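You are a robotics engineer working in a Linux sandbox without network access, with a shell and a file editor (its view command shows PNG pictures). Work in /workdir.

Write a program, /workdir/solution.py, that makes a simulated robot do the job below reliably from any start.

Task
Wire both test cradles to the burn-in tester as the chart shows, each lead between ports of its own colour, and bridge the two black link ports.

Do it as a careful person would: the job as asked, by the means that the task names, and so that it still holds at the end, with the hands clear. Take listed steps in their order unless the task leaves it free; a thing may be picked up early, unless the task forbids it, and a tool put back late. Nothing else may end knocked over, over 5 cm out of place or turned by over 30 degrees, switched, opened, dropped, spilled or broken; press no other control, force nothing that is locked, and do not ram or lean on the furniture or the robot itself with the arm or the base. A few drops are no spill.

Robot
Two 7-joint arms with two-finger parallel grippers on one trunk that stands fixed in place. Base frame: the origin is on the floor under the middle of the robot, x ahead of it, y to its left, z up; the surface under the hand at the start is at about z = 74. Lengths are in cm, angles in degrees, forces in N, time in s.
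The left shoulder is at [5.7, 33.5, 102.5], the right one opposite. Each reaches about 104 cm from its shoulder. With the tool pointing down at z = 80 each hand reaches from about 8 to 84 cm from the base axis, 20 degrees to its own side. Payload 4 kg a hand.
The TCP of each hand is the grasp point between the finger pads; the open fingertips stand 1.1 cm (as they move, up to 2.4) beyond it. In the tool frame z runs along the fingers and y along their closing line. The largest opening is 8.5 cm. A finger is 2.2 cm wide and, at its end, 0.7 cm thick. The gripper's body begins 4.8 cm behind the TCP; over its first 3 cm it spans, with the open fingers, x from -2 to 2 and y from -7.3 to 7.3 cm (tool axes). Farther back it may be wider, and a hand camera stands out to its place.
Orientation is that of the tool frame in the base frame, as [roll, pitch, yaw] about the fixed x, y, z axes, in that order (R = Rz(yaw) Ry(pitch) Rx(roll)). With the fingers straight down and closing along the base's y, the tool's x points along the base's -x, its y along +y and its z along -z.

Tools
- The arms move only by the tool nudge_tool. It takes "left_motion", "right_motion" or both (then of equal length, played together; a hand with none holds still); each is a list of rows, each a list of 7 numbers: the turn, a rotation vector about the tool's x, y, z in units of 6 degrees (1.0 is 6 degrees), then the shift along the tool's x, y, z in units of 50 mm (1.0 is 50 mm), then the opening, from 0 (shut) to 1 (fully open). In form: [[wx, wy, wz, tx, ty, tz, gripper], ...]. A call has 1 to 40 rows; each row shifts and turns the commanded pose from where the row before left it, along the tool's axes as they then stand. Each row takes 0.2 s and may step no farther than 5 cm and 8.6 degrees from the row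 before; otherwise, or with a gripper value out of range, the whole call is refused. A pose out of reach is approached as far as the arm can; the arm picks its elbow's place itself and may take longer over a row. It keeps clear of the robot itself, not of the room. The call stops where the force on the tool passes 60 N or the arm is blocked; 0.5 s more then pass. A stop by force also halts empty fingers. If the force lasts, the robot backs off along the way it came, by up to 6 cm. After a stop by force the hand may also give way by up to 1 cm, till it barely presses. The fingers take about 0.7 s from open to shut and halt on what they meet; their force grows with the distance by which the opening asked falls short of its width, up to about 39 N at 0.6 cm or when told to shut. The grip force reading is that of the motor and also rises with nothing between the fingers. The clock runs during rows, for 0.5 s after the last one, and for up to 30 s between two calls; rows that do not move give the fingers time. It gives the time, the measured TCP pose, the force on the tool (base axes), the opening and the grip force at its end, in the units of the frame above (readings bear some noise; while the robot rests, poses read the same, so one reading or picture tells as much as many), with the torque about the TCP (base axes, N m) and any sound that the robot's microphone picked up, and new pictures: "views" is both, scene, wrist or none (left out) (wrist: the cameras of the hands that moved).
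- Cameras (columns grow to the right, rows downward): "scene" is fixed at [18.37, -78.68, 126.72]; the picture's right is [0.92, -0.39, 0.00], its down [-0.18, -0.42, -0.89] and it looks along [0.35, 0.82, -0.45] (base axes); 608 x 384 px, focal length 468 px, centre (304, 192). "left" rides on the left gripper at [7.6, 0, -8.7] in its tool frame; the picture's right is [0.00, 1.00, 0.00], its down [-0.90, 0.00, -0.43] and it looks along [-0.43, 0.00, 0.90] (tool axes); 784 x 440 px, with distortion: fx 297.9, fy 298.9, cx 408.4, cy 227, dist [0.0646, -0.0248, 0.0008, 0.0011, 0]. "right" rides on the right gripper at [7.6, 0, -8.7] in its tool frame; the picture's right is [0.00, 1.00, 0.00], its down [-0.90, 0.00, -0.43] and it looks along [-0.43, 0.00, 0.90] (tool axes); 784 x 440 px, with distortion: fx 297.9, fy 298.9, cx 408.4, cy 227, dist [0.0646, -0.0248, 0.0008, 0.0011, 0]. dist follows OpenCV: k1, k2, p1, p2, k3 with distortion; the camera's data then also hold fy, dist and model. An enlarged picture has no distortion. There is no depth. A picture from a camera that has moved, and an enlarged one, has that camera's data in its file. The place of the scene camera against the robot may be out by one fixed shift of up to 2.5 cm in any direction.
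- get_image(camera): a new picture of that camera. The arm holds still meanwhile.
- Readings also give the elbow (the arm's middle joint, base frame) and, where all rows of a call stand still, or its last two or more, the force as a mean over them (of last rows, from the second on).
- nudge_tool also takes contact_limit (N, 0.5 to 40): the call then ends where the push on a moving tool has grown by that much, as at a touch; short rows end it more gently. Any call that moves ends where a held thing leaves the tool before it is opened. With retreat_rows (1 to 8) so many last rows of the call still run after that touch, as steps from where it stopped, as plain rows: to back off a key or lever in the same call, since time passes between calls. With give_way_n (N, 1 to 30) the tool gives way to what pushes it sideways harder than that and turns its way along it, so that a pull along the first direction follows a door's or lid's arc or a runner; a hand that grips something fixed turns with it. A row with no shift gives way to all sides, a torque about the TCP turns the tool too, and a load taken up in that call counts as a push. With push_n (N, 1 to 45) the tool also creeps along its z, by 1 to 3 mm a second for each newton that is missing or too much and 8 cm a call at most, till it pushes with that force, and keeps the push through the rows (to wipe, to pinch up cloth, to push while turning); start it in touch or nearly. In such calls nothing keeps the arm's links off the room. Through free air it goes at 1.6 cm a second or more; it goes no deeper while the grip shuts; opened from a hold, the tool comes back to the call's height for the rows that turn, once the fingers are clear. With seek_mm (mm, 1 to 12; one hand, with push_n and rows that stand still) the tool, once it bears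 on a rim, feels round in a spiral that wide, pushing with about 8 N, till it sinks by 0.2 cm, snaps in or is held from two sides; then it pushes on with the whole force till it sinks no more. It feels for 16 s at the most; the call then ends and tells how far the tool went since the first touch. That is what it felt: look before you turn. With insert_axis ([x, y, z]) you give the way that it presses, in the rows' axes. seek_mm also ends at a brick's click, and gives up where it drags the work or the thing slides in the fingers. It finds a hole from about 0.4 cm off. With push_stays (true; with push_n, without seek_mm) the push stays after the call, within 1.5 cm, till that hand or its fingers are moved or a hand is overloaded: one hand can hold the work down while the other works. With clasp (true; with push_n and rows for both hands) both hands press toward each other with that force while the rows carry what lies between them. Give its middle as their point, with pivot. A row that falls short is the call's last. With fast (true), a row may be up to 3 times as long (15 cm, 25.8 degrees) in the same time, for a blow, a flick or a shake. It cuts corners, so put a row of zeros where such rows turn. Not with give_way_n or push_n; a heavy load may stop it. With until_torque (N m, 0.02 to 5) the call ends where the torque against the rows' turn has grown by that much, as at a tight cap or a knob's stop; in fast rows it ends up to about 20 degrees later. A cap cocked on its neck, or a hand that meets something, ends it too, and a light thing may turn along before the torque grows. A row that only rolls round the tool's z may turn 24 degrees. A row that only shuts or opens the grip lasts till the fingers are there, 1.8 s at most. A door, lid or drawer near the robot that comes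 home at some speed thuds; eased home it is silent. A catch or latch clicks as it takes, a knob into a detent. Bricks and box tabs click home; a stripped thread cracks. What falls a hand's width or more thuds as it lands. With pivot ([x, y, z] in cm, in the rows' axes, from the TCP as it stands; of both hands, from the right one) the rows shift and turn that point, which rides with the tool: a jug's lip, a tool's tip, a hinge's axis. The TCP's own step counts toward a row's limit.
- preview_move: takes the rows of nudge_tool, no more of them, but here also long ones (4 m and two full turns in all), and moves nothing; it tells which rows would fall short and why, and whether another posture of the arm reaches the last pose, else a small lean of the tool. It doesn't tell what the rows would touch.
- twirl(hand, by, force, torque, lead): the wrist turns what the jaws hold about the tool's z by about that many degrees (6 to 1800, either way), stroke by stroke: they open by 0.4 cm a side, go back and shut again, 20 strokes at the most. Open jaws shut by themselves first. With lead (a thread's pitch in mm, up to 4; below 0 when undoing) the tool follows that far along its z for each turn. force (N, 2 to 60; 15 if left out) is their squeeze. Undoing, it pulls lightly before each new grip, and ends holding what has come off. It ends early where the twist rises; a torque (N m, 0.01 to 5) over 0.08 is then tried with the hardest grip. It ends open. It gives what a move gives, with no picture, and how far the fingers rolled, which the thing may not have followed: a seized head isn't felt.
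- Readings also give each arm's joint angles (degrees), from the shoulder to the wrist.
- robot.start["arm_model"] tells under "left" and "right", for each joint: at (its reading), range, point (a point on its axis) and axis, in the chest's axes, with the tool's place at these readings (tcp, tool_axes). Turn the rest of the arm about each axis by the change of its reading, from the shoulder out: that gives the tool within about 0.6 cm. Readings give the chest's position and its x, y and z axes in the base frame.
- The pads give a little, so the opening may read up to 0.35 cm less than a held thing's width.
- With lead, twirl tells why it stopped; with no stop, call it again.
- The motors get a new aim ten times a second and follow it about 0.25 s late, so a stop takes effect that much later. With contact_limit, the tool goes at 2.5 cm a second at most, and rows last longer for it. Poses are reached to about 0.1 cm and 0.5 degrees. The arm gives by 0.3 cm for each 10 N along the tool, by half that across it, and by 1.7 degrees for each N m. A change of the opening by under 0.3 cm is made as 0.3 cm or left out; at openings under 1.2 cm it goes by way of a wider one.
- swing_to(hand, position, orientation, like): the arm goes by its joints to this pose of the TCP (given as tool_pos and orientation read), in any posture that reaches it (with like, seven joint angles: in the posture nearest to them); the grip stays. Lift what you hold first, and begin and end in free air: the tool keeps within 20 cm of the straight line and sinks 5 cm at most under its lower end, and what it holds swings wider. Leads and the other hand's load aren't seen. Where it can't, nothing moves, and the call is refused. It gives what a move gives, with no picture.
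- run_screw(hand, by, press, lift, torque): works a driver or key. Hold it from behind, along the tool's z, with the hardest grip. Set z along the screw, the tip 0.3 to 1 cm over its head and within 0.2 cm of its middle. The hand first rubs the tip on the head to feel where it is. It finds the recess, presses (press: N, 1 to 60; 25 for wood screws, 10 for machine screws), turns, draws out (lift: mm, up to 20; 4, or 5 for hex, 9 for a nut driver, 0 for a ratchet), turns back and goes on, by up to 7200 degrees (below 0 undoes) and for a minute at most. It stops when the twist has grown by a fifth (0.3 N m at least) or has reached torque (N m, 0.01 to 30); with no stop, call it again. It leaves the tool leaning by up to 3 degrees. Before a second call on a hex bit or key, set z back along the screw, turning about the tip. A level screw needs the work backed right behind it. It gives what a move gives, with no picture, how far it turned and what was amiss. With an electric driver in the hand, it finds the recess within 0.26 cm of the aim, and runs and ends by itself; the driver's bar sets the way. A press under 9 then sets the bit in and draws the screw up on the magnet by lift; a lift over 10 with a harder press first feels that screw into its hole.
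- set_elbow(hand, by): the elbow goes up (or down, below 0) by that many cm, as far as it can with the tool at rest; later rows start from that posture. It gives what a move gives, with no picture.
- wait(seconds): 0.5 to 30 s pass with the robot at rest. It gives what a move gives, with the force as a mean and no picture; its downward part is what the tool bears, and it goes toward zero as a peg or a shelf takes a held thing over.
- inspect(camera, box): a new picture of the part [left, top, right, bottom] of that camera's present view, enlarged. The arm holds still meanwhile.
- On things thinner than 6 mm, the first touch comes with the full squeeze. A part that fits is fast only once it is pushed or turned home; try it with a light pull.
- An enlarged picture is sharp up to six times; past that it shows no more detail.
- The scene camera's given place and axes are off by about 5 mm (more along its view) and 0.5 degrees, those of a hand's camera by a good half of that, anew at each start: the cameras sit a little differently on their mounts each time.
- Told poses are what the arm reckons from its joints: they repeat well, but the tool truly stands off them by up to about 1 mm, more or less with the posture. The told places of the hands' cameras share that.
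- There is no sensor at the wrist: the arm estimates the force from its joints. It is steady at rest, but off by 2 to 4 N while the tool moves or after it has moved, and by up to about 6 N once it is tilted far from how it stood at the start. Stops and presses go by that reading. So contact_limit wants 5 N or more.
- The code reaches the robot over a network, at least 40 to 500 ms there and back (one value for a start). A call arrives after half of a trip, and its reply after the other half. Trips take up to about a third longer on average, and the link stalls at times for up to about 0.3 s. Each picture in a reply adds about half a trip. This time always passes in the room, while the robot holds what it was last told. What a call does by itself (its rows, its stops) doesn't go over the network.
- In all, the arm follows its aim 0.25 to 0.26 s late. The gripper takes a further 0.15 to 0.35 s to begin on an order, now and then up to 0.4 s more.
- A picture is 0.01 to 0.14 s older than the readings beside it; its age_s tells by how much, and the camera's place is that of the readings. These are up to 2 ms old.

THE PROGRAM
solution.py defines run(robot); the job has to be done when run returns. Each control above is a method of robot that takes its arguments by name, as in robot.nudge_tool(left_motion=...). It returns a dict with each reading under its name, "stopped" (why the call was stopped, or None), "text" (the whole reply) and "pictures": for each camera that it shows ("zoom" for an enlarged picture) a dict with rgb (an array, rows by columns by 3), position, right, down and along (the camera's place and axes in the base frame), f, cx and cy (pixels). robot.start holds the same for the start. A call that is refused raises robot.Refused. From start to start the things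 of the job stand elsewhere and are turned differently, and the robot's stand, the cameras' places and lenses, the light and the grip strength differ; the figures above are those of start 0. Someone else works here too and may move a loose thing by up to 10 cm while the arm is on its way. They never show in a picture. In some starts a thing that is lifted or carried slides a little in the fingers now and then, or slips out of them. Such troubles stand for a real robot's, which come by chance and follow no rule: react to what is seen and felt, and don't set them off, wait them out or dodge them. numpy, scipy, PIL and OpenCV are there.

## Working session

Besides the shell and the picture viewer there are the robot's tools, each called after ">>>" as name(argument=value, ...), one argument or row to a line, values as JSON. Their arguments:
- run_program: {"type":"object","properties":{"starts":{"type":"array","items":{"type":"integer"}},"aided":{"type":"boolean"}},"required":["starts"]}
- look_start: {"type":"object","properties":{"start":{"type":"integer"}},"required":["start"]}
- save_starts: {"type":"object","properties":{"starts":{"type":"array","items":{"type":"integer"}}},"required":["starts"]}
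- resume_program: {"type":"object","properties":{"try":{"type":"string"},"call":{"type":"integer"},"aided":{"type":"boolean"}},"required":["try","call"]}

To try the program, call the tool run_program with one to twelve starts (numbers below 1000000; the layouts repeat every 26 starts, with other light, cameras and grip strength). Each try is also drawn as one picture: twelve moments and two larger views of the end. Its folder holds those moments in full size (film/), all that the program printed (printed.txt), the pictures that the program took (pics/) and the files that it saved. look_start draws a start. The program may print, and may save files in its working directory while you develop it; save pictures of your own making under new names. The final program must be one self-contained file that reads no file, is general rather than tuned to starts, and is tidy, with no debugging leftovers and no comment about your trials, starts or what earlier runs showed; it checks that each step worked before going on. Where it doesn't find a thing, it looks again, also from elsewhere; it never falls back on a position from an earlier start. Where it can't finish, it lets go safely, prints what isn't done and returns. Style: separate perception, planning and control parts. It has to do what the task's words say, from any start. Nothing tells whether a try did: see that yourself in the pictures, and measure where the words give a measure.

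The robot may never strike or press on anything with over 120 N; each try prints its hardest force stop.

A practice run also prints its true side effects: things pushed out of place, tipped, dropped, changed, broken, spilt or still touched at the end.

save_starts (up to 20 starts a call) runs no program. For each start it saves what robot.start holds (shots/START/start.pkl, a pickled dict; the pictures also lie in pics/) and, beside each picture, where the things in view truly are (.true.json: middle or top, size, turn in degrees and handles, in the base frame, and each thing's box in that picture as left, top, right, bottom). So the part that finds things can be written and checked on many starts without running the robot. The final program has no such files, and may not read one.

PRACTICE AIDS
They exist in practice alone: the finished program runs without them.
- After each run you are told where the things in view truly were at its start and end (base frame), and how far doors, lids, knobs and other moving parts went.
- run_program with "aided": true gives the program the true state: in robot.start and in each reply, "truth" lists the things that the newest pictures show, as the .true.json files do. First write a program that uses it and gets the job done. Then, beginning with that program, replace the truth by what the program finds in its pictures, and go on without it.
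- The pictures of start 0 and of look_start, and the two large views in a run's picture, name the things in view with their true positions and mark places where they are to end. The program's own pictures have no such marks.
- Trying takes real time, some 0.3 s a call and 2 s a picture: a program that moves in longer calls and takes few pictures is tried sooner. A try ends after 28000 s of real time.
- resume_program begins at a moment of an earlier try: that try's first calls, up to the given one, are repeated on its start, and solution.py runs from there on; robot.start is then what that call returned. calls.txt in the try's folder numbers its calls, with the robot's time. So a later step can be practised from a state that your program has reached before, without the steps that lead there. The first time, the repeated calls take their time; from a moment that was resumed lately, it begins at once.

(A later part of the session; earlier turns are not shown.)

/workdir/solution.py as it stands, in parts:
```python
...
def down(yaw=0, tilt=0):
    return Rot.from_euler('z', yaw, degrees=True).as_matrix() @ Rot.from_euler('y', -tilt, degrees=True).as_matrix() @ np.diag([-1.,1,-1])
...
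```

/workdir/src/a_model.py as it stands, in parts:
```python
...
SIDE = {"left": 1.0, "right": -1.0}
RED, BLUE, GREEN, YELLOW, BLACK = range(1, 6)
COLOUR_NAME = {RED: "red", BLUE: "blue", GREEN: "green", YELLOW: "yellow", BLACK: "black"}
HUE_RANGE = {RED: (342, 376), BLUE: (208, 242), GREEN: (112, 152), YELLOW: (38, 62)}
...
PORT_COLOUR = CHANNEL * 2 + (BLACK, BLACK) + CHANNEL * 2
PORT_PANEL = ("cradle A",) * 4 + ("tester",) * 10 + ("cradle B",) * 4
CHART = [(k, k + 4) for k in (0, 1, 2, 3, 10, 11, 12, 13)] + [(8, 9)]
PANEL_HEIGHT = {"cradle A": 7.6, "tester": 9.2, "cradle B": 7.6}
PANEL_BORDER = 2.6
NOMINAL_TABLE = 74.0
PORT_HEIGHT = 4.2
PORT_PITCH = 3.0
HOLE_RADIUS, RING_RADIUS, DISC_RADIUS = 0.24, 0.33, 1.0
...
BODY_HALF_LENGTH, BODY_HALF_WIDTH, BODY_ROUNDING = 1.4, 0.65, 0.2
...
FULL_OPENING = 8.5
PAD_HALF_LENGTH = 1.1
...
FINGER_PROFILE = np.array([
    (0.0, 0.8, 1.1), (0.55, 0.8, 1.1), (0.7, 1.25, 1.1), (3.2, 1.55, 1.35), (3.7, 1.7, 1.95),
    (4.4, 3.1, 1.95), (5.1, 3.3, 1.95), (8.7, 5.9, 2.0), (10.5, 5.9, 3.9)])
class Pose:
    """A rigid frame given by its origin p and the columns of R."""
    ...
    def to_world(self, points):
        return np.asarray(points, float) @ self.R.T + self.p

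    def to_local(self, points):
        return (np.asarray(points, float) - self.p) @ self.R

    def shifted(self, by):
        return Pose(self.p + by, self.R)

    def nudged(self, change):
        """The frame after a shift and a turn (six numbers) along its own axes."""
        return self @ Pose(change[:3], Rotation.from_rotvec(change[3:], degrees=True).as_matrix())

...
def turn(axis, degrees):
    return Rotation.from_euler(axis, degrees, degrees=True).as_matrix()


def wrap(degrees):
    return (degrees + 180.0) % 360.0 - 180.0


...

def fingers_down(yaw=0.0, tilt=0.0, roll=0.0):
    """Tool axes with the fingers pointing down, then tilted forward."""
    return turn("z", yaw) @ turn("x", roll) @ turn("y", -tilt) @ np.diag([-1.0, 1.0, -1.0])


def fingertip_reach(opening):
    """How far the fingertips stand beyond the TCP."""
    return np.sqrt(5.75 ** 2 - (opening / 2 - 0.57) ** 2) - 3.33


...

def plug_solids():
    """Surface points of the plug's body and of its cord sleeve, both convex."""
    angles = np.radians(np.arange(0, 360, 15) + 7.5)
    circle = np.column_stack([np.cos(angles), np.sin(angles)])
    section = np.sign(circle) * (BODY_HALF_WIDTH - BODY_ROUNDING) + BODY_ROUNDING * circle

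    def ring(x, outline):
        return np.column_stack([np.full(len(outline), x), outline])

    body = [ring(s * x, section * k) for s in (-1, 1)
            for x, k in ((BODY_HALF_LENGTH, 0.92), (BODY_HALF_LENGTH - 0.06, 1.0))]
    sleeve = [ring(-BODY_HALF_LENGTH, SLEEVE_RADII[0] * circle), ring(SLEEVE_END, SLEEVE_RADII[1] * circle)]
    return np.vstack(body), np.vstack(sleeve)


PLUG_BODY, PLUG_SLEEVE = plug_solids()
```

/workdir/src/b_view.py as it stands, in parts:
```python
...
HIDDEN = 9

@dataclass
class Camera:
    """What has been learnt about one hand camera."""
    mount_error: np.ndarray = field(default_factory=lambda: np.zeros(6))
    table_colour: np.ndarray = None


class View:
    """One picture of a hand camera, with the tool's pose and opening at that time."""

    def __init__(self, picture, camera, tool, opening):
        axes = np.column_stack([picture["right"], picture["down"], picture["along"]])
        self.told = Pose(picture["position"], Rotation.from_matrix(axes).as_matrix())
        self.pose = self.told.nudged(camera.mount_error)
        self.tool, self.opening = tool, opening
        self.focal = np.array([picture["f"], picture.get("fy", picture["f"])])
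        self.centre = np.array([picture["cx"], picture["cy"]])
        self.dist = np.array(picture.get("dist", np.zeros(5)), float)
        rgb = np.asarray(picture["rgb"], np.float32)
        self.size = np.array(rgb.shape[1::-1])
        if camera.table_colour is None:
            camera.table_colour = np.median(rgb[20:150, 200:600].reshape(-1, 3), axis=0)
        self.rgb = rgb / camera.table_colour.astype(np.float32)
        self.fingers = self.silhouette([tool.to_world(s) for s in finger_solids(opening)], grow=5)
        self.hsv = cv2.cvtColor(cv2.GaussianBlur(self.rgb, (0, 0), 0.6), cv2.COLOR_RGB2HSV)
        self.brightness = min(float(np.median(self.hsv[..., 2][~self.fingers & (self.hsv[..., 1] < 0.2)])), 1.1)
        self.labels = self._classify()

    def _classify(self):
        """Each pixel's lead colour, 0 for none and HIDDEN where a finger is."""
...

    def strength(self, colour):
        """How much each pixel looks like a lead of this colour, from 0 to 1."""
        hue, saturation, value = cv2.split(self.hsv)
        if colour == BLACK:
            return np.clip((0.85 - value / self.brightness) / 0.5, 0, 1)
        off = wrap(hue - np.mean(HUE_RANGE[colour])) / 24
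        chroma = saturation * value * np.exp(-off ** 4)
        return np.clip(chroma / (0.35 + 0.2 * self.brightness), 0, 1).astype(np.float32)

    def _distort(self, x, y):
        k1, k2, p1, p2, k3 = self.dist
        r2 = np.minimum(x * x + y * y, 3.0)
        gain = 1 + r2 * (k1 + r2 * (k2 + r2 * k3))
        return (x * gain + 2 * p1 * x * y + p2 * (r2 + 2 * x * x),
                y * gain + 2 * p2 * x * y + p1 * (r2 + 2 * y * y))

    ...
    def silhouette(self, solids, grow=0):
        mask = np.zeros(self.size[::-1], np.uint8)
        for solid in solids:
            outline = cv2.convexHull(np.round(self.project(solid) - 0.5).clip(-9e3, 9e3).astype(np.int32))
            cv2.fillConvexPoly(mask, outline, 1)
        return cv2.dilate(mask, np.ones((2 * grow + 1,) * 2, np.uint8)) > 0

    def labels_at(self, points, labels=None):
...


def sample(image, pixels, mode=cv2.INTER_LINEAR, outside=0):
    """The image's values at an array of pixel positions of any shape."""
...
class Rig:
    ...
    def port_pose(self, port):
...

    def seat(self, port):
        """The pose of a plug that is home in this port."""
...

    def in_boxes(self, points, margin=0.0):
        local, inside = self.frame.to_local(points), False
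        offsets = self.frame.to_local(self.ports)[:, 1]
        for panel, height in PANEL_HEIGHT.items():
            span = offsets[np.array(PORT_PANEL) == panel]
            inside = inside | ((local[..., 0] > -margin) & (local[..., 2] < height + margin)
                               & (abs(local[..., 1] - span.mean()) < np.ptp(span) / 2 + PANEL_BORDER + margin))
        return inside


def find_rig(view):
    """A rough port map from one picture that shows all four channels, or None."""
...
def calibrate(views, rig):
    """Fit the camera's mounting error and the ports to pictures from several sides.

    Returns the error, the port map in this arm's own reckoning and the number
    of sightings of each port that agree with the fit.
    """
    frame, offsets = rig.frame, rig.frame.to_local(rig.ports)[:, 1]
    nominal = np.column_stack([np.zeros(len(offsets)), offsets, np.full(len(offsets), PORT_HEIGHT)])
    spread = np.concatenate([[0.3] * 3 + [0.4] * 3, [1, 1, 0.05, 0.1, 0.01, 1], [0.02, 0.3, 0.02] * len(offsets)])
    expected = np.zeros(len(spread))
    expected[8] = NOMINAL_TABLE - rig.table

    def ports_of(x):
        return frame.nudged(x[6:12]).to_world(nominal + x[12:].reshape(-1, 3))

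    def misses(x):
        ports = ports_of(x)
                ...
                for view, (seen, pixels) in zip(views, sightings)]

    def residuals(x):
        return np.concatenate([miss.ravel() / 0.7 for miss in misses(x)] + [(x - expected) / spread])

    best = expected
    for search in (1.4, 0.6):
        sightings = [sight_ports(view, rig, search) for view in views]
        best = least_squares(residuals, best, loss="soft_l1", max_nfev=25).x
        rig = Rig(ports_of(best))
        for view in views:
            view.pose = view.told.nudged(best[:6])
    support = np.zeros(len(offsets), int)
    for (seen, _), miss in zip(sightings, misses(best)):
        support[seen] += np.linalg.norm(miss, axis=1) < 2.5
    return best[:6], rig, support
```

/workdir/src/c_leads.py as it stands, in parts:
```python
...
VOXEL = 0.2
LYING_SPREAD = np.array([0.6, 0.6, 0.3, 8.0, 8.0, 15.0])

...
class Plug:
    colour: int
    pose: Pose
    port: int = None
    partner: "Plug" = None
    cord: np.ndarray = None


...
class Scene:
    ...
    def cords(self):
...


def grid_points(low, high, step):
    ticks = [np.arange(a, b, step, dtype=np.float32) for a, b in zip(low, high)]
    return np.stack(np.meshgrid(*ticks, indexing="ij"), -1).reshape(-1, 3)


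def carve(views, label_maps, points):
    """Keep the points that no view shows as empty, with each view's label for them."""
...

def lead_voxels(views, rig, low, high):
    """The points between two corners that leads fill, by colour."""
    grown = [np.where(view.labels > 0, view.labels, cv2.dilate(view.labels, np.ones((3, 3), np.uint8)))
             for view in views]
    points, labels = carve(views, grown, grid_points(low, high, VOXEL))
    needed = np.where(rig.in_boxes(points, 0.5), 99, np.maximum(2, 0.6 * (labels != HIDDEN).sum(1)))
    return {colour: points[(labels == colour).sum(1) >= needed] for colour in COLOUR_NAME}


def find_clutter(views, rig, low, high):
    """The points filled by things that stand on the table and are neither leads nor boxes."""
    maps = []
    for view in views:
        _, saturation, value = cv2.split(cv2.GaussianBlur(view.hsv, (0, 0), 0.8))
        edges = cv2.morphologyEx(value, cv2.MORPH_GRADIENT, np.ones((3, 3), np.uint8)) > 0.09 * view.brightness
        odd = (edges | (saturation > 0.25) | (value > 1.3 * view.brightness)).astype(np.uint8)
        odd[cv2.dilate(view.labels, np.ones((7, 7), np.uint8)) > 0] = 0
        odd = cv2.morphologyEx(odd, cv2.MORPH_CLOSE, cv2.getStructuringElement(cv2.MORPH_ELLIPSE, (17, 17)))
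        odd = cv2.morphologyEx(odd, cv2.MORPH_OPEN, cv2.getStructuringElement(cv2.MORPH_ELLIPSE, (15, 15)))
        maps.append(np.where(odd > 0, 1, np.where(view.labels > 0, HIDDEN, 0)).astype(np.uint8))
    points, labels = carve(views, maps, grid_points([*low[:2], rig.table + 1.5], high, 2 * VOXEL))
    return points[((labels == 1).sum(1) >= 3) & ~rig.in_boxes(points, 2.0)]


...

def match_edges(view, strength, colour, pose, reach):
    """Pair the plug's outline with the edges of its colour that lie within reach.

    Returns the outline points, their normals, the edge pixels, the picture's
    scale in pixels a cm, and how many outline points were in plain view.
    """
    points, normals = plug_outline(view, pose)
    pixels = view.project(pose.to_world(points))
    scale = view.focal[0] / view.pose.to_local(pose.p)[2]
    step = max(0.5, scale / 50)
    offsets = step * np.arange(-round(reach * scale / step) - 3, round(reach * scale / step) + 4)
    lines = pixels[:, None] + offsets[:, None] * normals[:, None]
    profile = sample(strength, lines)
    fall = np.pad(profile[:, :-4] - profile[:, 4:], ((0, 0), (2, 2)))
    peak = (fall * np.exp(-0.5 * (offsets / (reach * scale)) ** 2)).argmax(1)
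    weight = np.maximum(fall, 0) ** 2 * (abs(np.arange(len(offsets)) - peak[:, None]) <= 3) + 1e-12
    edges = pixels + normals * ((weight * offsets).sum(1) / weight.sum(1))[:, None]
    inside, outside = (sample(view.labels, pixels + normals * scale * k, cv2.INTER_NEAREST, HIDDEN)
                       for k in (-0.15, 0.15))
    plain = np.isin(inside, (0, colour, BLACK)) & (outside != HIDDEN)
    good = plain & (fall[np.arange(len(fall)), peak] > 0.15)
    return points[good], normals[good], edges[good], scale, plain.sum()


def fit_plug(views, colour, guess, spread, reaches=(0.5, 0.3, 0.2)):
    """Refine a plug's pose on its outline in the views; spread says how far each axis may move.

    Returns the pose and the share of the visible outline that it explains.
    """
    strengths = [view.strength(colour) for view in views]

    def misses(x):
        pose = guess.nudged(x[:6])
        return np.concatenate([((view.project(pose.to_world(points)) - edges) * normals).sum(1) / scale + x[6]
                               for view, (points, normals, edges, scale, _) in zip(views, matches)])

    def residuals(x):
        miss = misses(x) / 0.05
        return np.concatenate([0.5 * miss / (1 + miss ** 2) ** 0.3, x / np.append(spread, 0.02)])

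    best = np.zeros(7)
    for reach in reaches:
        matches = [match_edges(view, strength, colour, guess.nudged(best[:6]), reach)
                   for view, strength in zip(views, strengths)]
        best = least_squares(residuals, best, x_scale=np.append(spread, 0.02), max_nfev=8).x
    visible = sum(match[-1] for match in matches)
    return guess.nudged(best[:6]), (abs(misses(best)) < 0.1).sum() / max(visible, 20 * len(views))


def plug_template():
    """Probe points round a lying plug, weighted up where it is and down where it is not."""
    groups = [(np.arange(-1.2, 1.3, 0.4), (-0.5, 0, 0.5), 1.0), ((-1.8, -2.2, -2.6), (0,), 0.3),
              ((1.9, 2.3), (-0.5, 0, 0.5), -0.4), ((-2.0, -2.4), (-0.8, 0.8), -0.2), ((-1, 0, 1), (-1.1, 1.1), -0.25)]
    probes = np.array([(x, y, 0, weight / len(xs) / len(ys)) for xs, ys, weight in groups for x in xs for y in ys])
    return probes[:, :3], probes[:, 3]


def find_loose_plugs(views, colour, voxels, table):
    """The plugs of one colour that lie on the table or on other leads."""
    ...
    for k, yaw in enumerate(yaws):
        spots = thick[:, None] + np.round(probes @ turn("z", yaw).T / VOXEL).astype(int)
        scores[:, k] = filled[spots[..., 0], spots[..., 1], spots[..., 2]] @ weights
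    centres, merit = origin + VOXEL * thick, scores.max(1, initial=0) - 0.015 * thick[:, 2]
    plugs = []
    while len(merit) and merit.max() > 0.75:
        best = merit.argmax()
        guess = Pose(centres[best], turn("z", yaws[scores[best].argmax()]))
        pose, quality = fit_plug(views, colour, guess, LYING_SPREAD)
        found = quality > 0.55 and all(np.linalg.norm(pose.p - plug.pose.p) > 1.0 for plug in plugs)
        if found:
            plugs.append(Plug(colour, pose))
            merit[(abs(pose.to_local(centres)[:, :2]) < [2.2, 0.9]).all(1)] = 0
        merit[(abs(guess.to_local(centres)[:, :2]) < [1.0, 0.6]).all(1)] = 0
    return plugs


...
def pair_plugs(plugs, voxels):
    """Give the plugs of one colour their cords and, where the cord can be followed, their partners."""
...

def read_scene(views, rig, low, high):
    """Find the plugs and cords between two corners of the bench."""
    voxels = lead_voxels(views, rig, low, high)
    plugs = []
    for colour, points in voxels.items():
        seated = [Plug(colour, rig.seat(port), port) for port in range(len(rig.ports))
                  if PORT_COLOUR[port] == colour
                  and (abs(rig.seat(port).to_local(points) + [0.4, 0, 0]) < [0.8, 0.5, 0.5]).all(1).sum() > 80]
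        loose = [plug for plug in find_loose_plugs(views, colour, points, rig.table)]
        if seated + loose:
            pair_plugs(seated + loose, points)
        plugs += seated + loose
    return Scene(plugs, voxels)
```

View /workdir/view/m1.png

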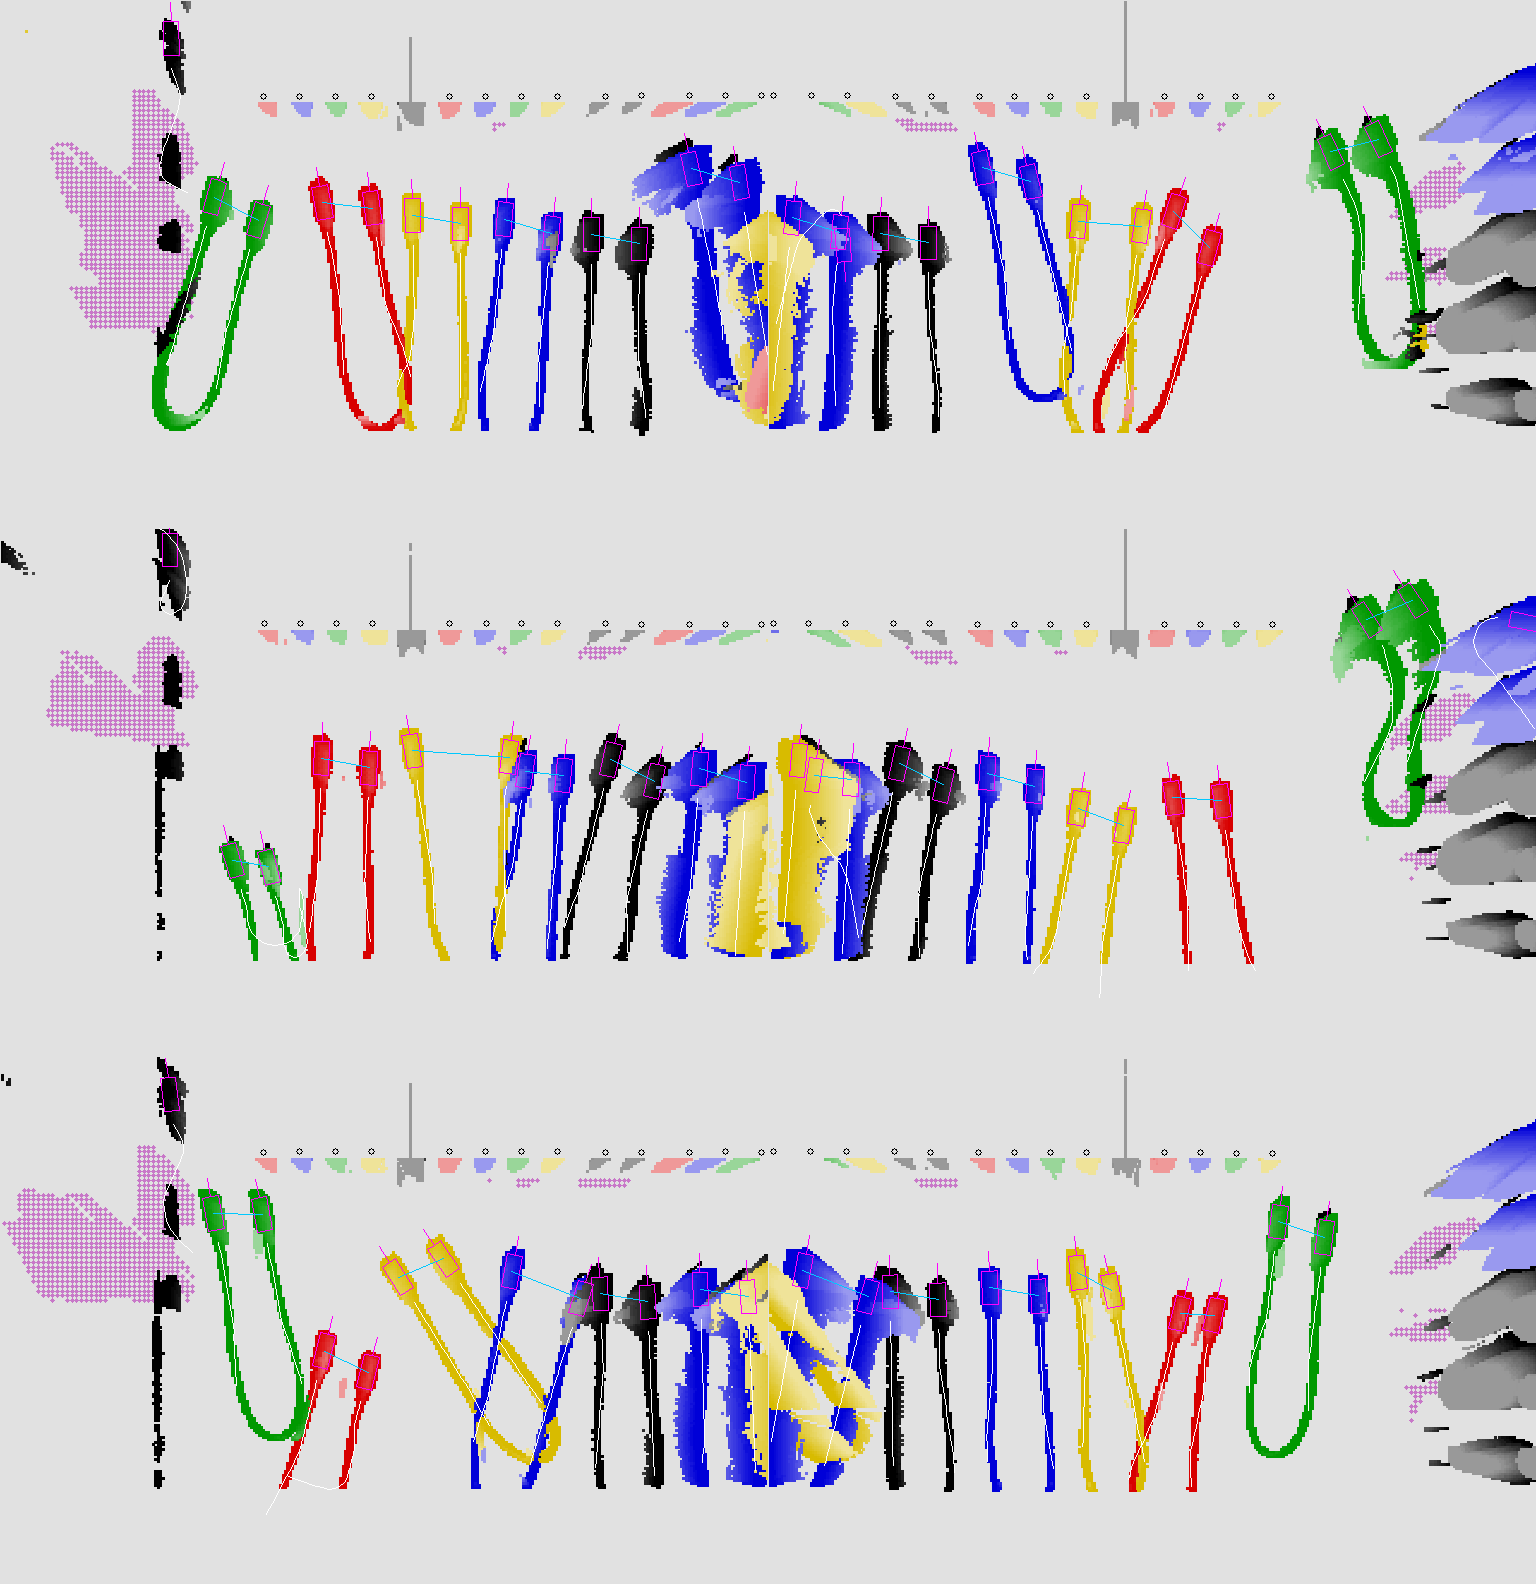

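```bash
cd /workdir; python - <<'E'
s=open('src/b_view.py').read()
s=s.replace('''        return np.concatenate([miss.ravel() / 0.7 for miss in misses(x)] + [(x - expected) / spread])
''','''        pitches = np.diff(offsets + x[13::3])[abs(np.diff(offsets) + PORT_PITCH) < 0.5] + PORT_PITCH
        return np.concatenate([soften(miss.ravel() / 0.8) for miss in misses(x)]
                              + [(x - expected) / spread, pitches / 0.02])
''').replace('best = least_squares(residuals, best, loss="soft_l1", max_nfev=25).x','best = least_squares(residuals, best, x_scale=spread, max_nfev=15).x')
s=s.replace("[1, 1, 0.05, 0.1, 0.01, 1]","[1, 1, 0.02, 0.05, 0.01, 1]")
s=s.replace('''    def in_boxes(self, points, margin=0.0):
        local, inside = self.frame.to_local(points), False
        offsets = self.frame.to_local(self.ports)[:, 1]
        for panel, height in PANEL_HEIGHT.items():
            span = offsets[np.array(PORT_PANEL) == panel]
            inside = inside | ((local[..., 0] > -margin) & (local[..., 2] < height + margin)
                               & (abs(local[..., 1] - span.mean()) < np.ptp(span) / 2 + PANEL_BORDER + margin))
        return inside
''','''    def boxes(self):
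        """The low and high corner of each box, in the rig's frame."""
        offsets = self.frame.to_local(self.ports)[:, 1]
        for panel, height in PANEL_HEIGHT.items():
            span = offsets[np.array(PORT_PANEL) == panel]
            yield np.array([0, span.min() - PANEL_BORDER, 0]), np.array([PANEL_DEPTH, span.max() + PANEL_BORDER, height])

    def in_boxes(self, points, margin=0.0):
        local = self.frame.to_local(points)
        return np.any([((local > low - margin) & (local < high + margin)).all(-1) for low, high in self.boxes()], 0)
''')
open('src/b_view.py','w').write(s)

s=open('src/a_model.py').read()
s=s.replace("PANEL_BORDER = 2.6\n","PANEL_BORDER, PANEL_DEPTH = 2.6, 15.0\n").replace("PORT_HEIGHT = 4.2\n","PORT_HEIGHT = 4.22\n")
s=s.replace('''def fingers_down(''','''def soften(misses):
    """Residuals for a least-squares fit in which stray matches count for little."""
    return misses / (1 + misses ** 2) ** 0.3


def fingers_down(''')
s=s.replace('''def plug_solids():''','''def in_gripper(points, tool, opening, margin):
    """Which points the hand, with the gap between its fingers, meets on its way along z to this pose."""
    x, y, z = tool.to_local(points).T
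    height = fingertip_reach(opening) - z
    reach, half_width = (np.interp(height, FINGER_PROFILE[:, 0], FINGER_PROFILE[:, k]) for k in (1, 2))
    fingers = (height > -margin) & (abs(x) < half_width + margin) & (abs(y) < opening / 2 + reach + margin)
    camera = (z < -5.5) & (x > 0) & (x < 11) & (abs(y) < 4)
    return fingers | camera


def plug_solids():''')
open('src/a_model.py','w').write(s)

s=open('src/c_leads.py').read()
s=s.replace("LYING_SPREAD = np.array([0.6, 0.6, 0.3, 8.0, 8.0, 15.0])","LYING_SPREAD = np.array([0.6, 0.6, 0.3, 2.0, 8.0, 15.0])")
a=s.index('@dataclass\nclass Scene'); b=s.index('def grid_points')
s=s[:a]+'''@dataclass
class Scene:
    """What one survey shows: the plugs, loose or seated, and points along all the cords."""
    plugs: list
    cords: np.ndarray

    @property
    def loose(self):
        return [plug for plug in self.plugs if plug.port is None]


'''+s[b:]
a=s.index('def lead_voxels'); b=s.index('def find_clutter')
s=s[:a]+'''def by_colour(points, labels):
    """Sort carved points by the colour that most of the views give them."""
    needed = np.maximum(2, 0.6 * (labels != HIDDEN).sum(1))
    return {colour: points[(labels == colour).sum(1) >= needed] for colour in COLOUR_NAME}


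def cord_cores(voxels):
    """The middle of each upright run of voxels."""
    starts = np.flatnonzero(np.linalg.norm(np.diff(voxels, axis=0, prepend=np.zeros((1, 3))), axis=1) > 1.1 * VOXEL)
    return (voxels[starts] + voxels[np.append(starts[1:], len(voxels))[:len(starts)] - 1]) / 2


'''+s[b:]
s=s.replace('''        odd = cv2.morphologyEx(odd, cv2.MORPH_CLOSE, cv2.getStructuringElement(cv2.MORPH_ELLIPSE, (17, 17)))
        odd = cv2.morphologyEx(odd, cv2.MORPH_OPEN, cv2.getStructuringElement(cv2.MORPH_ELLIPSE, (15, 15)))
''','''        for operation, size in ((cv2.MORPH_CLOSE, 17), (cv2.MORPH_TOPHAT, 55), (cv2.MORPH_OPEN, 15)):
            odd = cv2.morphologyEx(odd, operation, cv2.getStructuringElement(cv2.MORPH_ELLIPSE, (size, size)))
''')
s=s.replace('''        miss = misses(x) / 0.05
        return np.concatenate([0.5 * miss / (1 + miss ** 2) ** 0.3, x / np.append(spread, 0.02)])
''','''        return np.concatenate([0.5 * soften(misses(x) / 0.05), x / np.append(spread, 0.02)])
''')
s=s.replace("    strengths = [view.strength(colour) for view in views]\n\n","")
s=s.replace('''        matches = [match_edges(view, strength, colour, guess.nudged(best[:6]), reach)
                   for view, strength in zip(views, strengths)]
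''','''        matches = [match_edges(view, colour, guess.nudged(best[:6]), reach) for view in views]
''').replace("def match_edges(view, strength, colour, pose, reach)","def match_edges(view, colour, pose, reach)").replace("sample(strength, lines)","sample(view.strength(colour), lines)")
s=s.replace('''        pose, quality = fit_plug(views, colour, guess, LYING_SPREAD)
''','''        pose, quality = fit_plug(best_views(views, guess.p), colour, guess, LYING_SPREAD)
''').replace("plugs.append(Plug(colour, pose))","plugs.append(Plug(colour, pose, quality=quality))").replace("    port: int = None\n","    port: int = None\n    quality: float = 1.0\n")
s=s.replace('''def plug_template():''','''def best_views(views, point):
    """The nearest views in which a point is not hidden."""
    return sorted(views, key=lambda view: (view.labels_at(point) == HIDDEN, np.linalg.norm(view.pose.p - point)))[:4]


def plug_template():''')
a=s.index('def read_scene')
s=s[:a]+'''def read_scene(views, rig, low, high, plugged):
    """Find the plugs and cords between two corners of the bench, given the ports that should be in use."""
    maps = [np.where(view.labels > 0, view.labels, cv2.dilate(view.labels, np.ones((3, 3), np.uint8))) for view in views]
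    points, labels = carve(views, maps, grid_points(low, high, VOXEL))
    clear = ~rig.in_boxes(points, 0.5)
    points, labels = points[clear], labels[clear]
    plugs = []
    for colour, voxels in by_colour(points, labels).items():
        found = find_loose_plugs(views, colour, voxels, rig.table)
        found += [Plug(colour, rig.seat(port), port) for port in plugged if PORT_COLOUR[port] == colour
                  and (abs(rig.seat(port).to_local(voxels) + [0.4, 0, 0]) < [0.8, 0.5, 0.5]).all(1).sum() > 80]
        if found:
            pair_plugs(found, voxels)
        plugs += found
    solids = [plug.pose.to_world(solid) for plug in plugs for solid in (PLUG_BODY, PLUG_SLEEVE)]
    for k, view in enumerate(views):
        labels[view.labels_at(points, view.silhouette(solids, grow=3).astype(np.uint8)) > 0, k] = HIDDEN
    return Scene(plugs, np.vstack([cord_cores(voxels) for voxels in by_colour(points, labels).values()]))


'''
open('src/c_leads.py','w').write(s)

s=open('src/b_view.py').read()
a=s.index('    def strength(self'); b=s.index('    def _distort')
s=s[:a]+'''    def strength(self, colour):
        """How much each pixel looks like a lead of this colour, from 0 to 1."""
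        if colour not in self._strengths:
            hue, saturation, value = cv2.split(self.hsv)
            if colour == BLACK:
                strength = (0.85 - value / self.brightness) / 0.5
            else:
                off = (wrap(hue - sum(HUE_RANGE[colour]) / 2) / 24) ** 2
                strength = saturation * value * np.exp(-off * off) / (0.35 + 0.2 * self.brightness)
            self._strengths[colour] = np.clip(strength, 0, 1)
        return self._strengths[colour]

'''+s[b:]
s=s.replace("        self.labels = self._classify()\n","        self.labels = self._classify()\n        self._strengths = {}\n")
open('src/b_view.py','w').write(s)
E
cat > src/d_plan.py <<'E'
# ======================================================================
# Planning
# ======================================================================

GRIP_TILT = 10.0
GRIP_STATION = -0.5
SWEEP_HEIGHT = 1.5
CARRY_HEIGHT = 7.0


@dataclass
class Grasp:
    """Where the fingers shut, and how they get there.

    Where cords hang over the plug, the shut fingers come down beside them, at
    the offset given as entry, and push them aside before they open.
    """
    tool: Pose
    opening: float
    cost: float
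    entry: np.ndarray = None


@dataclass
class Step:
    """Take a plug to a port or, with no port, to a place where it is easier to take."""
    plug: Plug
    grasp: Grasp
    cost: float
    port: int = None
    place: Pose = None


def calibration_poses(rig, hand):
    """Tool poses that show the hand's ports from many sides."""
    s = SIDE[hand]
    stances = [(-10, 0, 14, 0, 35, 0), (-9, -9, 13, 35, 25, 0), (-9, 4, 13, -20, 25, 0), (-7, 0, 14, 0, 20, 20),
               (-7, 0, 14, 0, 20, -20), (-5, 6, 9, 0, 8, 0), (-5, -6, 9, 0, 8, 0), (-8, -16, 11, 0, 20, 0)]
    return [rig.frame @ Pose([x, s * (18 + y), z], fingers_down(s * yaw, tilt, s * roll))
            for x, y, z, yaw, tilt, roll in stances]


def survey_poses(rig, hand, shift=(0, 0)):
    """Tool poses whose pictures together cover the leads on the hand's side."""
    s = SIDE[hand]
    stances = [(-21, -6), (-6, 2), (-7, 19), (-5, 36), (-21, 28), (-23, 11)]
    if hand == "right":
        stances = [(x, 1.15 * y) for x, y in stances]
    return [rig.frame @ Pose([x + shift[0], s * y + shift[1], 20], fingers_down(0, -5)) for x, y in stances]


def survey_bounds(rig, hand):
    """Two corners of the space in which the hand looks for leads."""
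    near, far = (-16, 44) if hand == "left" else (-54, 14)
    return rig.frame.p + [-40, near, 0.1], rig.frame.p + [8, far, 6.2]


def own_ports(hand):
    """The pairs of ports that the hand can reach."""
    return CHART[:4] + CHART[8:] if hand == "left" else CHART[4:]


def laid_flat(pose, table):
    """A plug's pose without its roll, and set down on the table if it is nearly there."""
    heading = np.degrees(np.arctan2(pose.R[1, 0], pose.R[0, 0]))
    pitch = -np.degrees(np.arcsin(pose.R[2, 0]))
    if abs(pitch) < 4 and pose.p[2] < table + BODY_HALF_WIDTH + 0.3:
        return Pose([*pose.p[:2], table + BODY_HALF_WIDTH], turn("z", heading))
    return Pose(pose.p, turn("z", heading) @ turn("y", pitch))


def lowest_tip(tool, opening):
    """The height of the fingertips' lowest corner."""
    return tool.to_world([0, 0, fingertip_reach(opening)])[2] - PAD_HALF_LENGTH * abs(tool.R[2, 0])


def tool_through(point, axes, lowest, opening):
    """The tool pose with these axes whose z runs through the point and whose fingertips end at this height."""
    tool = Pose(point, axes)
    return tool.shifted(axes[:, 2] * (lowest - lowest_tip(tool, opening)) / axes[2, 2])


def raised(tool, lowest):
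    """The tool drawn back along its z until the fingertips are at this height."""
    return tool_through(tool.p, tool.R, lowest, 2 * BODY_HALF_WIDTH)


class Surroundings:
    """What lies near one plug: hard things, to be missed, and cords, which give way."""

    BLOCK = grid_points([-1.3, -0.55, -0.3], [1.31, 0.56, 0.11], 0.2)
    SPINDLE = grid_points([-2.4, 0, 0], [2.9, 0.1, 0.1], 0.2)

    def __init__(self, scene, rig, clutter, plug):
        def near(points):
            return points[np.linalg.norm(points[:, :2] - plug.pose.p[:2], axis=1) < 22]

        shape = np.vstack([self.BLOCK, self.SPINDLE])
        boxes = rig.frame.to_world(np.vstack([grid_points(low, high + 0.01, (high - low)[2] / 12)
                                              for low, high in rig.boxes()]))
        seated = [other.pose.to_world(np.vstack([shape, PLUG_BODY])) for other in scene.plugs if other.port is not None]
        loose = [other.pose.to_world(shape) for other in scene.loose if other is not plug]
        self.table = rig.table
        self.fixed = near(np.vstack([boxes[~rig.in_boxes(boxes, -0.3)], clutter] + seated))
        self.plugs = near(np.vstack(loose + [np.zeros((0, 3))]))
        self.cords = near(scene.cords)

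    def blocked(self, tool, opening):
        return in_gripper(self.plugs, tool, opening, 0.1).any() or in_gripper(self.fixed, tool, opening, 0.25).any()

    def cramped(self, tool, opening):
        return in_gripper(self.plugs, tool, opening, 0.35).any() or in_gripper(self.fixed, tool, opening, 0.6).any()

    def cords_under(self, tool, opening, low, high=np.inf):
        """The length of cord between two heights over the table that lies where the fingertips come down."""
        x, y, _ = tool.to_local(self.cords).T
        height = self.cords[:, 2] - self.table
        inside = (abs(x) < PAD_HALF_LENGTH + 0.2) & (abs(y) < opening / 2 + 0.8) & (height > low) & (height <= high)
        return inside.sum() / 15

    def way_in(self, tool, top):
        """The offset from which shut fingers best sweep in over a plug, and its cost."""
        level = raised(tool, top)
        options = []
        for radius, angle in itertools.product((1.5, 2.5, 3.5, 4.5), range(0, 360, 30)):
            offset = turn("z", tool.yaw + angle) @ [radius, 0, 0]
            if not any(self.blocked(level.shifted(k * offset), 0.0) for k in (1.0, 0.5)):
                in_the_way = self.cords_under(level.shifted(offset), 1.0, top - self.table - 0.4)
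                options.append((0.15 * radius + 0.3 * abs(np.cos(np.radians(angle))) + 1.5 * in_the_way, offset))
        return min(options, key=lambda option: option[0], default=(10.0, None))


def body_grasps(plug, around):
    """Ways to take a plug by its body so that it can be plugged in, best first."""
    pose = laid_flat(plug.pose, around.table)
    underside = max(pose.p[2] - BODY_HALF_WIDTH, around.table)
    grasps = []
    for (opening, side, skew, penalty), station, tilt in itertools.product(
            [(2.6, 0, 0, 0), (2.1, 0, 0, 0.2), (2.1, 0.2, 0, 0.4), (2.1, -0.2, 0, 0.4), (1.8, 0.05, 0, 0.7),
             (1.8, -0.05, 0, 0.7), (3.0, 0, 18, 1.5), (3.0, 0, -18, 1.5)],
            (GRIP_STATION, GRIP_STATION - 0.4), (GRIP_TILT, 24.0)):
        point, axes = pose.to_world([station, side, 0]), pose.R @ fingers_down(skew, tilt)
        tool = tool_through(point, axes, underside + 0.2, opening)
        cost = penalty + (station != GRIP_STATION) * 0.6 + (tilt != GRIP_TILT) * 1.2
        if around.cords_under(tool, opening, 0, 0.7) > 0.3:
            tool, cost = tool_through(point, axes, underside + 0.42, opening), cost + 0.4
        if around.blocked(tool, opening):
            continue
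        cost += 0.8 * around.cramped(tool, opening) + 1.0 * around.cords_under(tool, opening, 0.7, 1.3)
        grasps.append(Grasp(tool, opening, cost))
    grasps.sort(key=lambda grasp: grasp.cost)
    if grasps and around.cords_under(grasps[0].tool, 2.6, 1.3) > 0.4:
        extra, entry = around.way_in(grasps[0].tool, underside + SWEEP_HEIGHT)
        grasps = [Grasp(grasp.tool, grasp.opening, grasp.cost + 1 + extra, entry) for grasp in grasps]
    return grasps


def cord_grasps(plug, around):
    """Ways to take hold of a plug's cord in order to draw the plug away, best first."""
    grasps = []
    for k, opening, skew in itertools.product(range(1, len(plug.cord) - 2), (1.6, 1.2), (0, 25, -25, 180)):
        ahead = plug.cord[max(k - 2, 0)] - plug.cord[k + 2]
        heading = np.degrees(np.arctan2(ahead[1], ahead[0]))
        point = plug.cord[k]
        tool = tool_through(point, fingers_down(heading + skew), max(around.table + 0.05, point[2] - 0.6), opening)
        if not around.blocked(tool, opening):
            others = max(0.0, around.cords_under(tool, opening, 0) - 3.2)
            grasps.append(Grasp(tool, opening, 0.08 * k + 1.5 * others + 0.3 * (opening < 1.5) + 0.6 * (skew != 0)
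                                + 0.8 * around.cramped(tool, opening)))
    return sorted(grasps, key=lambda grasp: grasp.cost)


def parking_place(plug, scene, rig, around):
    """A clear place further from the ports where a plug can lie pointing at them."""
    x, y, _ = rig.frame.to_local(plug.pose.p)
    own = cKDTree(np.vstack([plug.cord, plug.pose.p])[:, :2])
    foreign = around.cords[own.query(around.cords[:, :2])[0] > 0.6]
    options = []
    for back, across in itertools.product((4, 5.5, 7, 9, 12), np.arange(-9, 9.1, 1.5)):
        place = rig.frame @ Pose([x - back, y + across, BODY_HALF_WIDTH], np.eye(3))
        tool = tool_through(place.p, place.R @ fingers_down(0, GRIP_TILT), rig.table + 0.2, 2.6)
        cost = 0.1 * back + 0.15 * abs(across) + 0.3 * max(0, abs(across) - back)
        cost += 0.05 * (abs(place.to_local(foreign)[:, :2]) < [2.5, 1.8]).all(1).sum()
        cost += 5 * around.cramped(tool, 3.0) + max(0, x - back + 8) + max(0, back - x - 24) + max(0, abs(y + across) - 33)
        options.append((cost, place))
    return min(options, key=lambda option: option[0])[1]


def port_choices(plug, scene, hand):
    """The ports to which this plug may go, and whether that completes its lead."""
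    used = {other.port for other in scene.plugs}
    pairs = [pair for pair in own_ports(hand) if PORT_COLOUR[pair[0]] == plug.colour]
    if plug.partner is None:
        return [], False
    if plug.partner.port is None:
        return [port for pair in pairs if not used & set(pair) for port in pair], False
    return [port for pair in pairs if plug.partner.port in pair for port in pair if port not in used], True


def covering(port, plug, scene, rig):
    """How much a cord from this port would hang over the plugs that are still loose."""
    total = 0.0
    for other in scene.loose:
        if other is not plug:
            x, y, _ = rig.port_pose(port).to_local(other.pose.p)
            total += (2.0 if other is plug.partner else 0.7) * np.exp(-(y / 2.5) ** 2) * (x > -14)
    return total


def outermost(plug, scene, hand):
    """Whether no other free lead of the plug's colour lies further to the hand's side."""
    def offset(one):
        return SIDE[hand] * (one.pose.p[1] + one.partner.pose.p[1])

    return all(offset(other) <= offset(plug) for other in scene.loose
               if other.colour == plug.colour and other.partner is not None and other.partner.port is None)


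def plan_steps(scene, rig, clutter, hand):
    """What the hand could do next, best first."""
    steps = []
    for plug in scene.loose:
        ports, completes = port_choices(plug, scene, hand)
        if not ports or not (completes or outermost(plug, scene, hand)):
            continue
        around = Surroundings(scene, rig, clutter, plug)
        urgency = 2.0 * completes + 0.08 * max(0, 14 + rig.frame.to_local(plug.pose.p)[0])
        for grasp, port in itertools.product(body_grasps(plug, around), ports):
            trouble = 0.05 * np.linalg.norm(rig.ports[port] - plug.pose.p) + covering(port, plug, scene, rig)
            steps.append(Step(plug, grasp, grasp.cost + (0 if completes else trouble) - urgency, port))
        place = parking_place(plug, scene, rig, around)
        steps += [Step(plug, grasp, grasp.cost + 6 - urgency, place=place) for grasp in cord_grasps(plug, around)[:12]]
    return sorted(steps, key=lambda step: step.cost)


E
cat > src/e_arm.py <<'E'
# ======================================================================
# Control: one arm
# ======================================================================

MAX_ROWS = 40
ZOOM_BOX = [318, 225, 498, 395]


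class Arm:
    """Moves one hand through poses given in the base frame, and takes its pictures."""

    def __init__(self, robot, hand):
        self.robot, self.hand = robot, hand
        self.camera = Camera()
        self.opening = FULL_OPENING
        self._note(robot.start)

    def _note(self, reply):
        self.reply = reply
        self.pose = Pose(reply[f"{self.hand}_tool_pos"],
                         Rotation.from_euler("xyz", reply[f"{self.hand}_orientation"], degrees=True).as_matrix())
        self.width = reply[f"{self.hand}_gripper_width"]
        self.force = np.array(reply[f"{self.hand}_ft_force"])

    def _rows(self, poses, step, degrees=8.0):
        """Rows that lead in straight lines from the tool's pose through the given ones."""
        rows, at = [], self.pose
        for goal in poses:
            spin = Rotation.from_matrix(at.R.T @ goal.R).as_rotvec(degrees=True)
            count = int(np.ceil(max(np.linalg.norm(goal.p - at.p) / step, np.linalg.norm(spin) / degrees, 0.1)))
            for k in range(count):
                axes = at.R @ Rotation.from_rotvec(spin * k / count, degrees=True).as_matrix()
                rows.append([*(spin / count / 6), *((goal.p - at.p) @ axes / count / 5)])
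            at = goal
        return rows

    def _motion(self, rows):
        return {f"{self.hand}_motion": [[*map(float, row), self.opening / FULL_OPENING] for row in rows]}

    def _play(self, rows, views="none", **options):
        for first in range(0, len(rows), MAX_ROWS):
            last = first + MAX_ROWS >= len(rows)
            self._note(self.robot.nudge_tool(**self._motion(rows[first:first + MAX_ROWS]),
                                             views=views if last else "none", **options))
            if self.reply["stopped"]:
                return False
        return True

    def move(self, *poses, step=4.0, opening=None, **options):
        """Go through the poses; False if the arm was stopped on the way."""
        if opening is not None:
            self.opening = opening
        return self._play(self._rows(poses, step), **options)

    def hold(self, rows=2, opening=None, **options):
        """Stand still, while the fingers move or the tool presses."""
        if opening is not None:
            self.opening = opening
        return self._play([[0.0] * 6] * rows, **options)

    def preview(self, *poses):
        return self.robot.preview_move(**self._motion(self._rows(poses, 15.0, 30.0)))

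    def view(self, box=None):
        """A new picture of the hand's camera, or of a part of it enlarged."""
        if box is None:
            picture = self.robot.get_image(camera=self.hand)["pictures"][self.hand]
        else:
            picture = self.robot.inspect(camera=self.hand, box=box)["pictures"]["zoom"]
        return View(picture, self.camera, self.pose, max(self.width, 0.0))

    def view_from(self, pose, opening=FULL_OPENING):
        self.move(pose, pose, opening=opening)
        return self.view()

    def heard(self, sound):
        return any(sound in line for line in self.reply["text"].splitlines() if line.startswith("heard"))


E
cat > dev/hooks.py <<'E'


# ---- development hooks ----
import pickle, time, os, sys, traceback
_log = open('log.txt', 'w')
def LOG(*a):
    print(*[np.round(x, 2).tolist() if isinstance(x, np.ndarray) else (round(float(x), 2) if isinstance(x, (float, np.floating)) else x) for x in a], file=_log, flush=True)
_n = [0]; _calls = [0]
_vi = View.__init__
def _view_init(self, picture, camera, tool, opening):
    _vi(self, picture, camera, tool, opening); self.index = _n[0]; _n[0] += 1
    with open('views.pkl', 'ab') as f: pickle.dump((self.index, camera.mount_error, camera.table_colour, tool.p, tool.R, opening), f)
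View.__init__ = _view_init
_pl = Arm._play
def _play(self, rows, views='none', **o):
    ok = _pl(self, rows, views, **o); r = self.reply; h = self.hand
    extra = [l for l in r['text'].split('\n') if l and not l.startswith(('left', 'right', 'chest', 'clock'))]
    LOG('   mv', h[0], 't', r['clock'], len(rows), o, r[h + '_tool_pos'], r[h + '_orientation'], 'F', r[h + '_ft_force'], 'w', self.width, 'j7', r[h + '_joint angles'][6], extra)
    return ok
Arm._play = _play
_rs = read_scene
def read_scene(views, rig, low, high, plugged):
    t = time.time(); sc = _rs(views, rig, low, high, plugged)
    with open('scenes.pkl', 'ab') as f: pickle.dump(([v.index for v in views], rig.ports, low, high, list(plugged)), f)
    LOG('SCENE', views[0].index, 'cpu', time.time() - t, ' '.join('%s%s(%.1f,%.1f,%.1f|%d q%.2f%s)' % (COLOUR_NAME[p.colour][:3], '' if p.port is None else p.port, *(p.pose.p - [0, 0, 74]), p.pose.yaw, p.quality, '' if p.partner else ' single') for p in sc.plugs if p.port is None or not p.partner))
    return sc
E
cat > dev/build.sh <<'E'
#!/bin/bash
cd /workdir
if [ "$1" = final ]; then cat src/*.py > solution.py; else cat src/*.py dev/hooks.py $1 > solution.py; fi
python -c "compile(open('/workdir/solution.py').read(),'s','exec')"
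E
chmod +x dev/build.sh
cat > dev/x1.py <<'E'

def run(robot):
    L,R=Arm(robot,'left'),Arm(robot,'right')
    R.move(Pose([45,-40,102],fingers_down(0,10)))
    rig=find_rig(L.view_from(Pose([46,8,98],fingers_down(0,30))))
    for A in (L,R):
        vs=[A.view_from(p) for p in calibration_poses(rig,A.hand)]
        A.camera.mount_error,rig,sup=calibrate(vs,rig); LOG(A.camera.mount_error,rig.frame.p,sup)
        vs=[A.view_from(p) for p in survey_poses(rig,A.hand)]
        sc=read_scene(vs,rig,*survey_bounds(rig,A.hand),[])
        s=SIDE[A.hand]
        for x,y in((62,-8*s),(62,10*s),(62,42*s),(48,-5*s),(48,38*s)):
            for yaw in (30,45,60,80,-90):
                r=A.preview(Pose([x,y,84],fingers_down(-s*yaw,10)),Pose([x,y,77],fingers_down(-s*yaw,10)))
                LOG('PV',A.hand,x,y,yaw,{k:v for k,v in r.items() if k!='pictures'})
        A.move(Pose([45,40*s,102],fingers_down(0,10)))
E
dev/build.sh dev/x1.py
```

```text
(no output)
```

>>> run_program(
  starts=[20],
)

```text
start 20: the program ran to its end; ended at 94 s after 111 calls; force stops 0; side effects: none; picture: runs/007_start20/film.png
truly, at the start (base frame, cm): red test lead middle [46.8, 32.1, 74.3]; red test plug middle [58.5, 33.7, 74.6], turned -92.0 degrees; red test plug middle [57.7, 29.7, 74.6], turned -92.0 degrees; blue test lead middle [46.0, 16.4, 74.4]; blue test plug middle [57.4, 16.7, 74.6], turned -96.0 degrees; blue test plug middle [57.1, 13.5, 74.6], turned -94.0 degrees; green test lead middle [38.7, 37.1, 74.2]; green test plug middle [49.9, 41.1, 74.6], turned -75.0 degrees; green test plug middle [49.4, 38.1, 74.6], turned -76.0 degrees; yellow test lead middle [47.6, 21.7, 74.3]; yellow test plug middle [59.1, 26.2, 74.6], turned -81.0 degrees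; yellow test plug middle [58.6, 18.0, 74.6], turned -96.0 degrees; red test lead middle [44.2, -16.8, 74.3]; red test plug middle [55.5, -13.3, 74.6], turned -82.0 degrees; red test plug middle [55.3, -17.4, 74.6], turned -82.0 degrees; blue test lead middle [45.8, 1.0, 74.3]
truly, at the end (base frame, cm): red test lead middle [46.8, 32.1, 74.3]; red test plug middle [58.5, 33.7, 74.6], turned -92.0 degrees; red test plug middle [57.7, 29.7, 74.6], turned -92.0 degrees; blue test lead middle [46.0, 16.4, 74.4]; blue test plug middle [57.4, 16.7, 74.6], turned -96.0 degrees; blue test plug middle [57.1, 13.5, 74.6], turned -94.0 degrees; green test lead middle [38.7, 37.1, 74.2]; green test plug middle [49.9, 41.1, 74.6], turned -75.0 degrees; green test plug middle [49.4, 38.1, 74.6], turned -76.0 degrees; yellow test lead middle [47.6, 21.7, 74.3]; yellow test plug middle [59.1, 26.2, 74.6], turned -81.0 degrees; yellow test plug middle [58.6, 18.0, 74.6], turned -96.0 degrees; red test lead middle [44.2, -16.8, 74.3]; red test plug middle [55.5, -13.3, 74.6], turned -82.0 degrees; red test plug middle [55.3, -17.4, 74.6], turned -82.0 degrees; blue test lead middle [45.8, 1.0, 74.3]
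```

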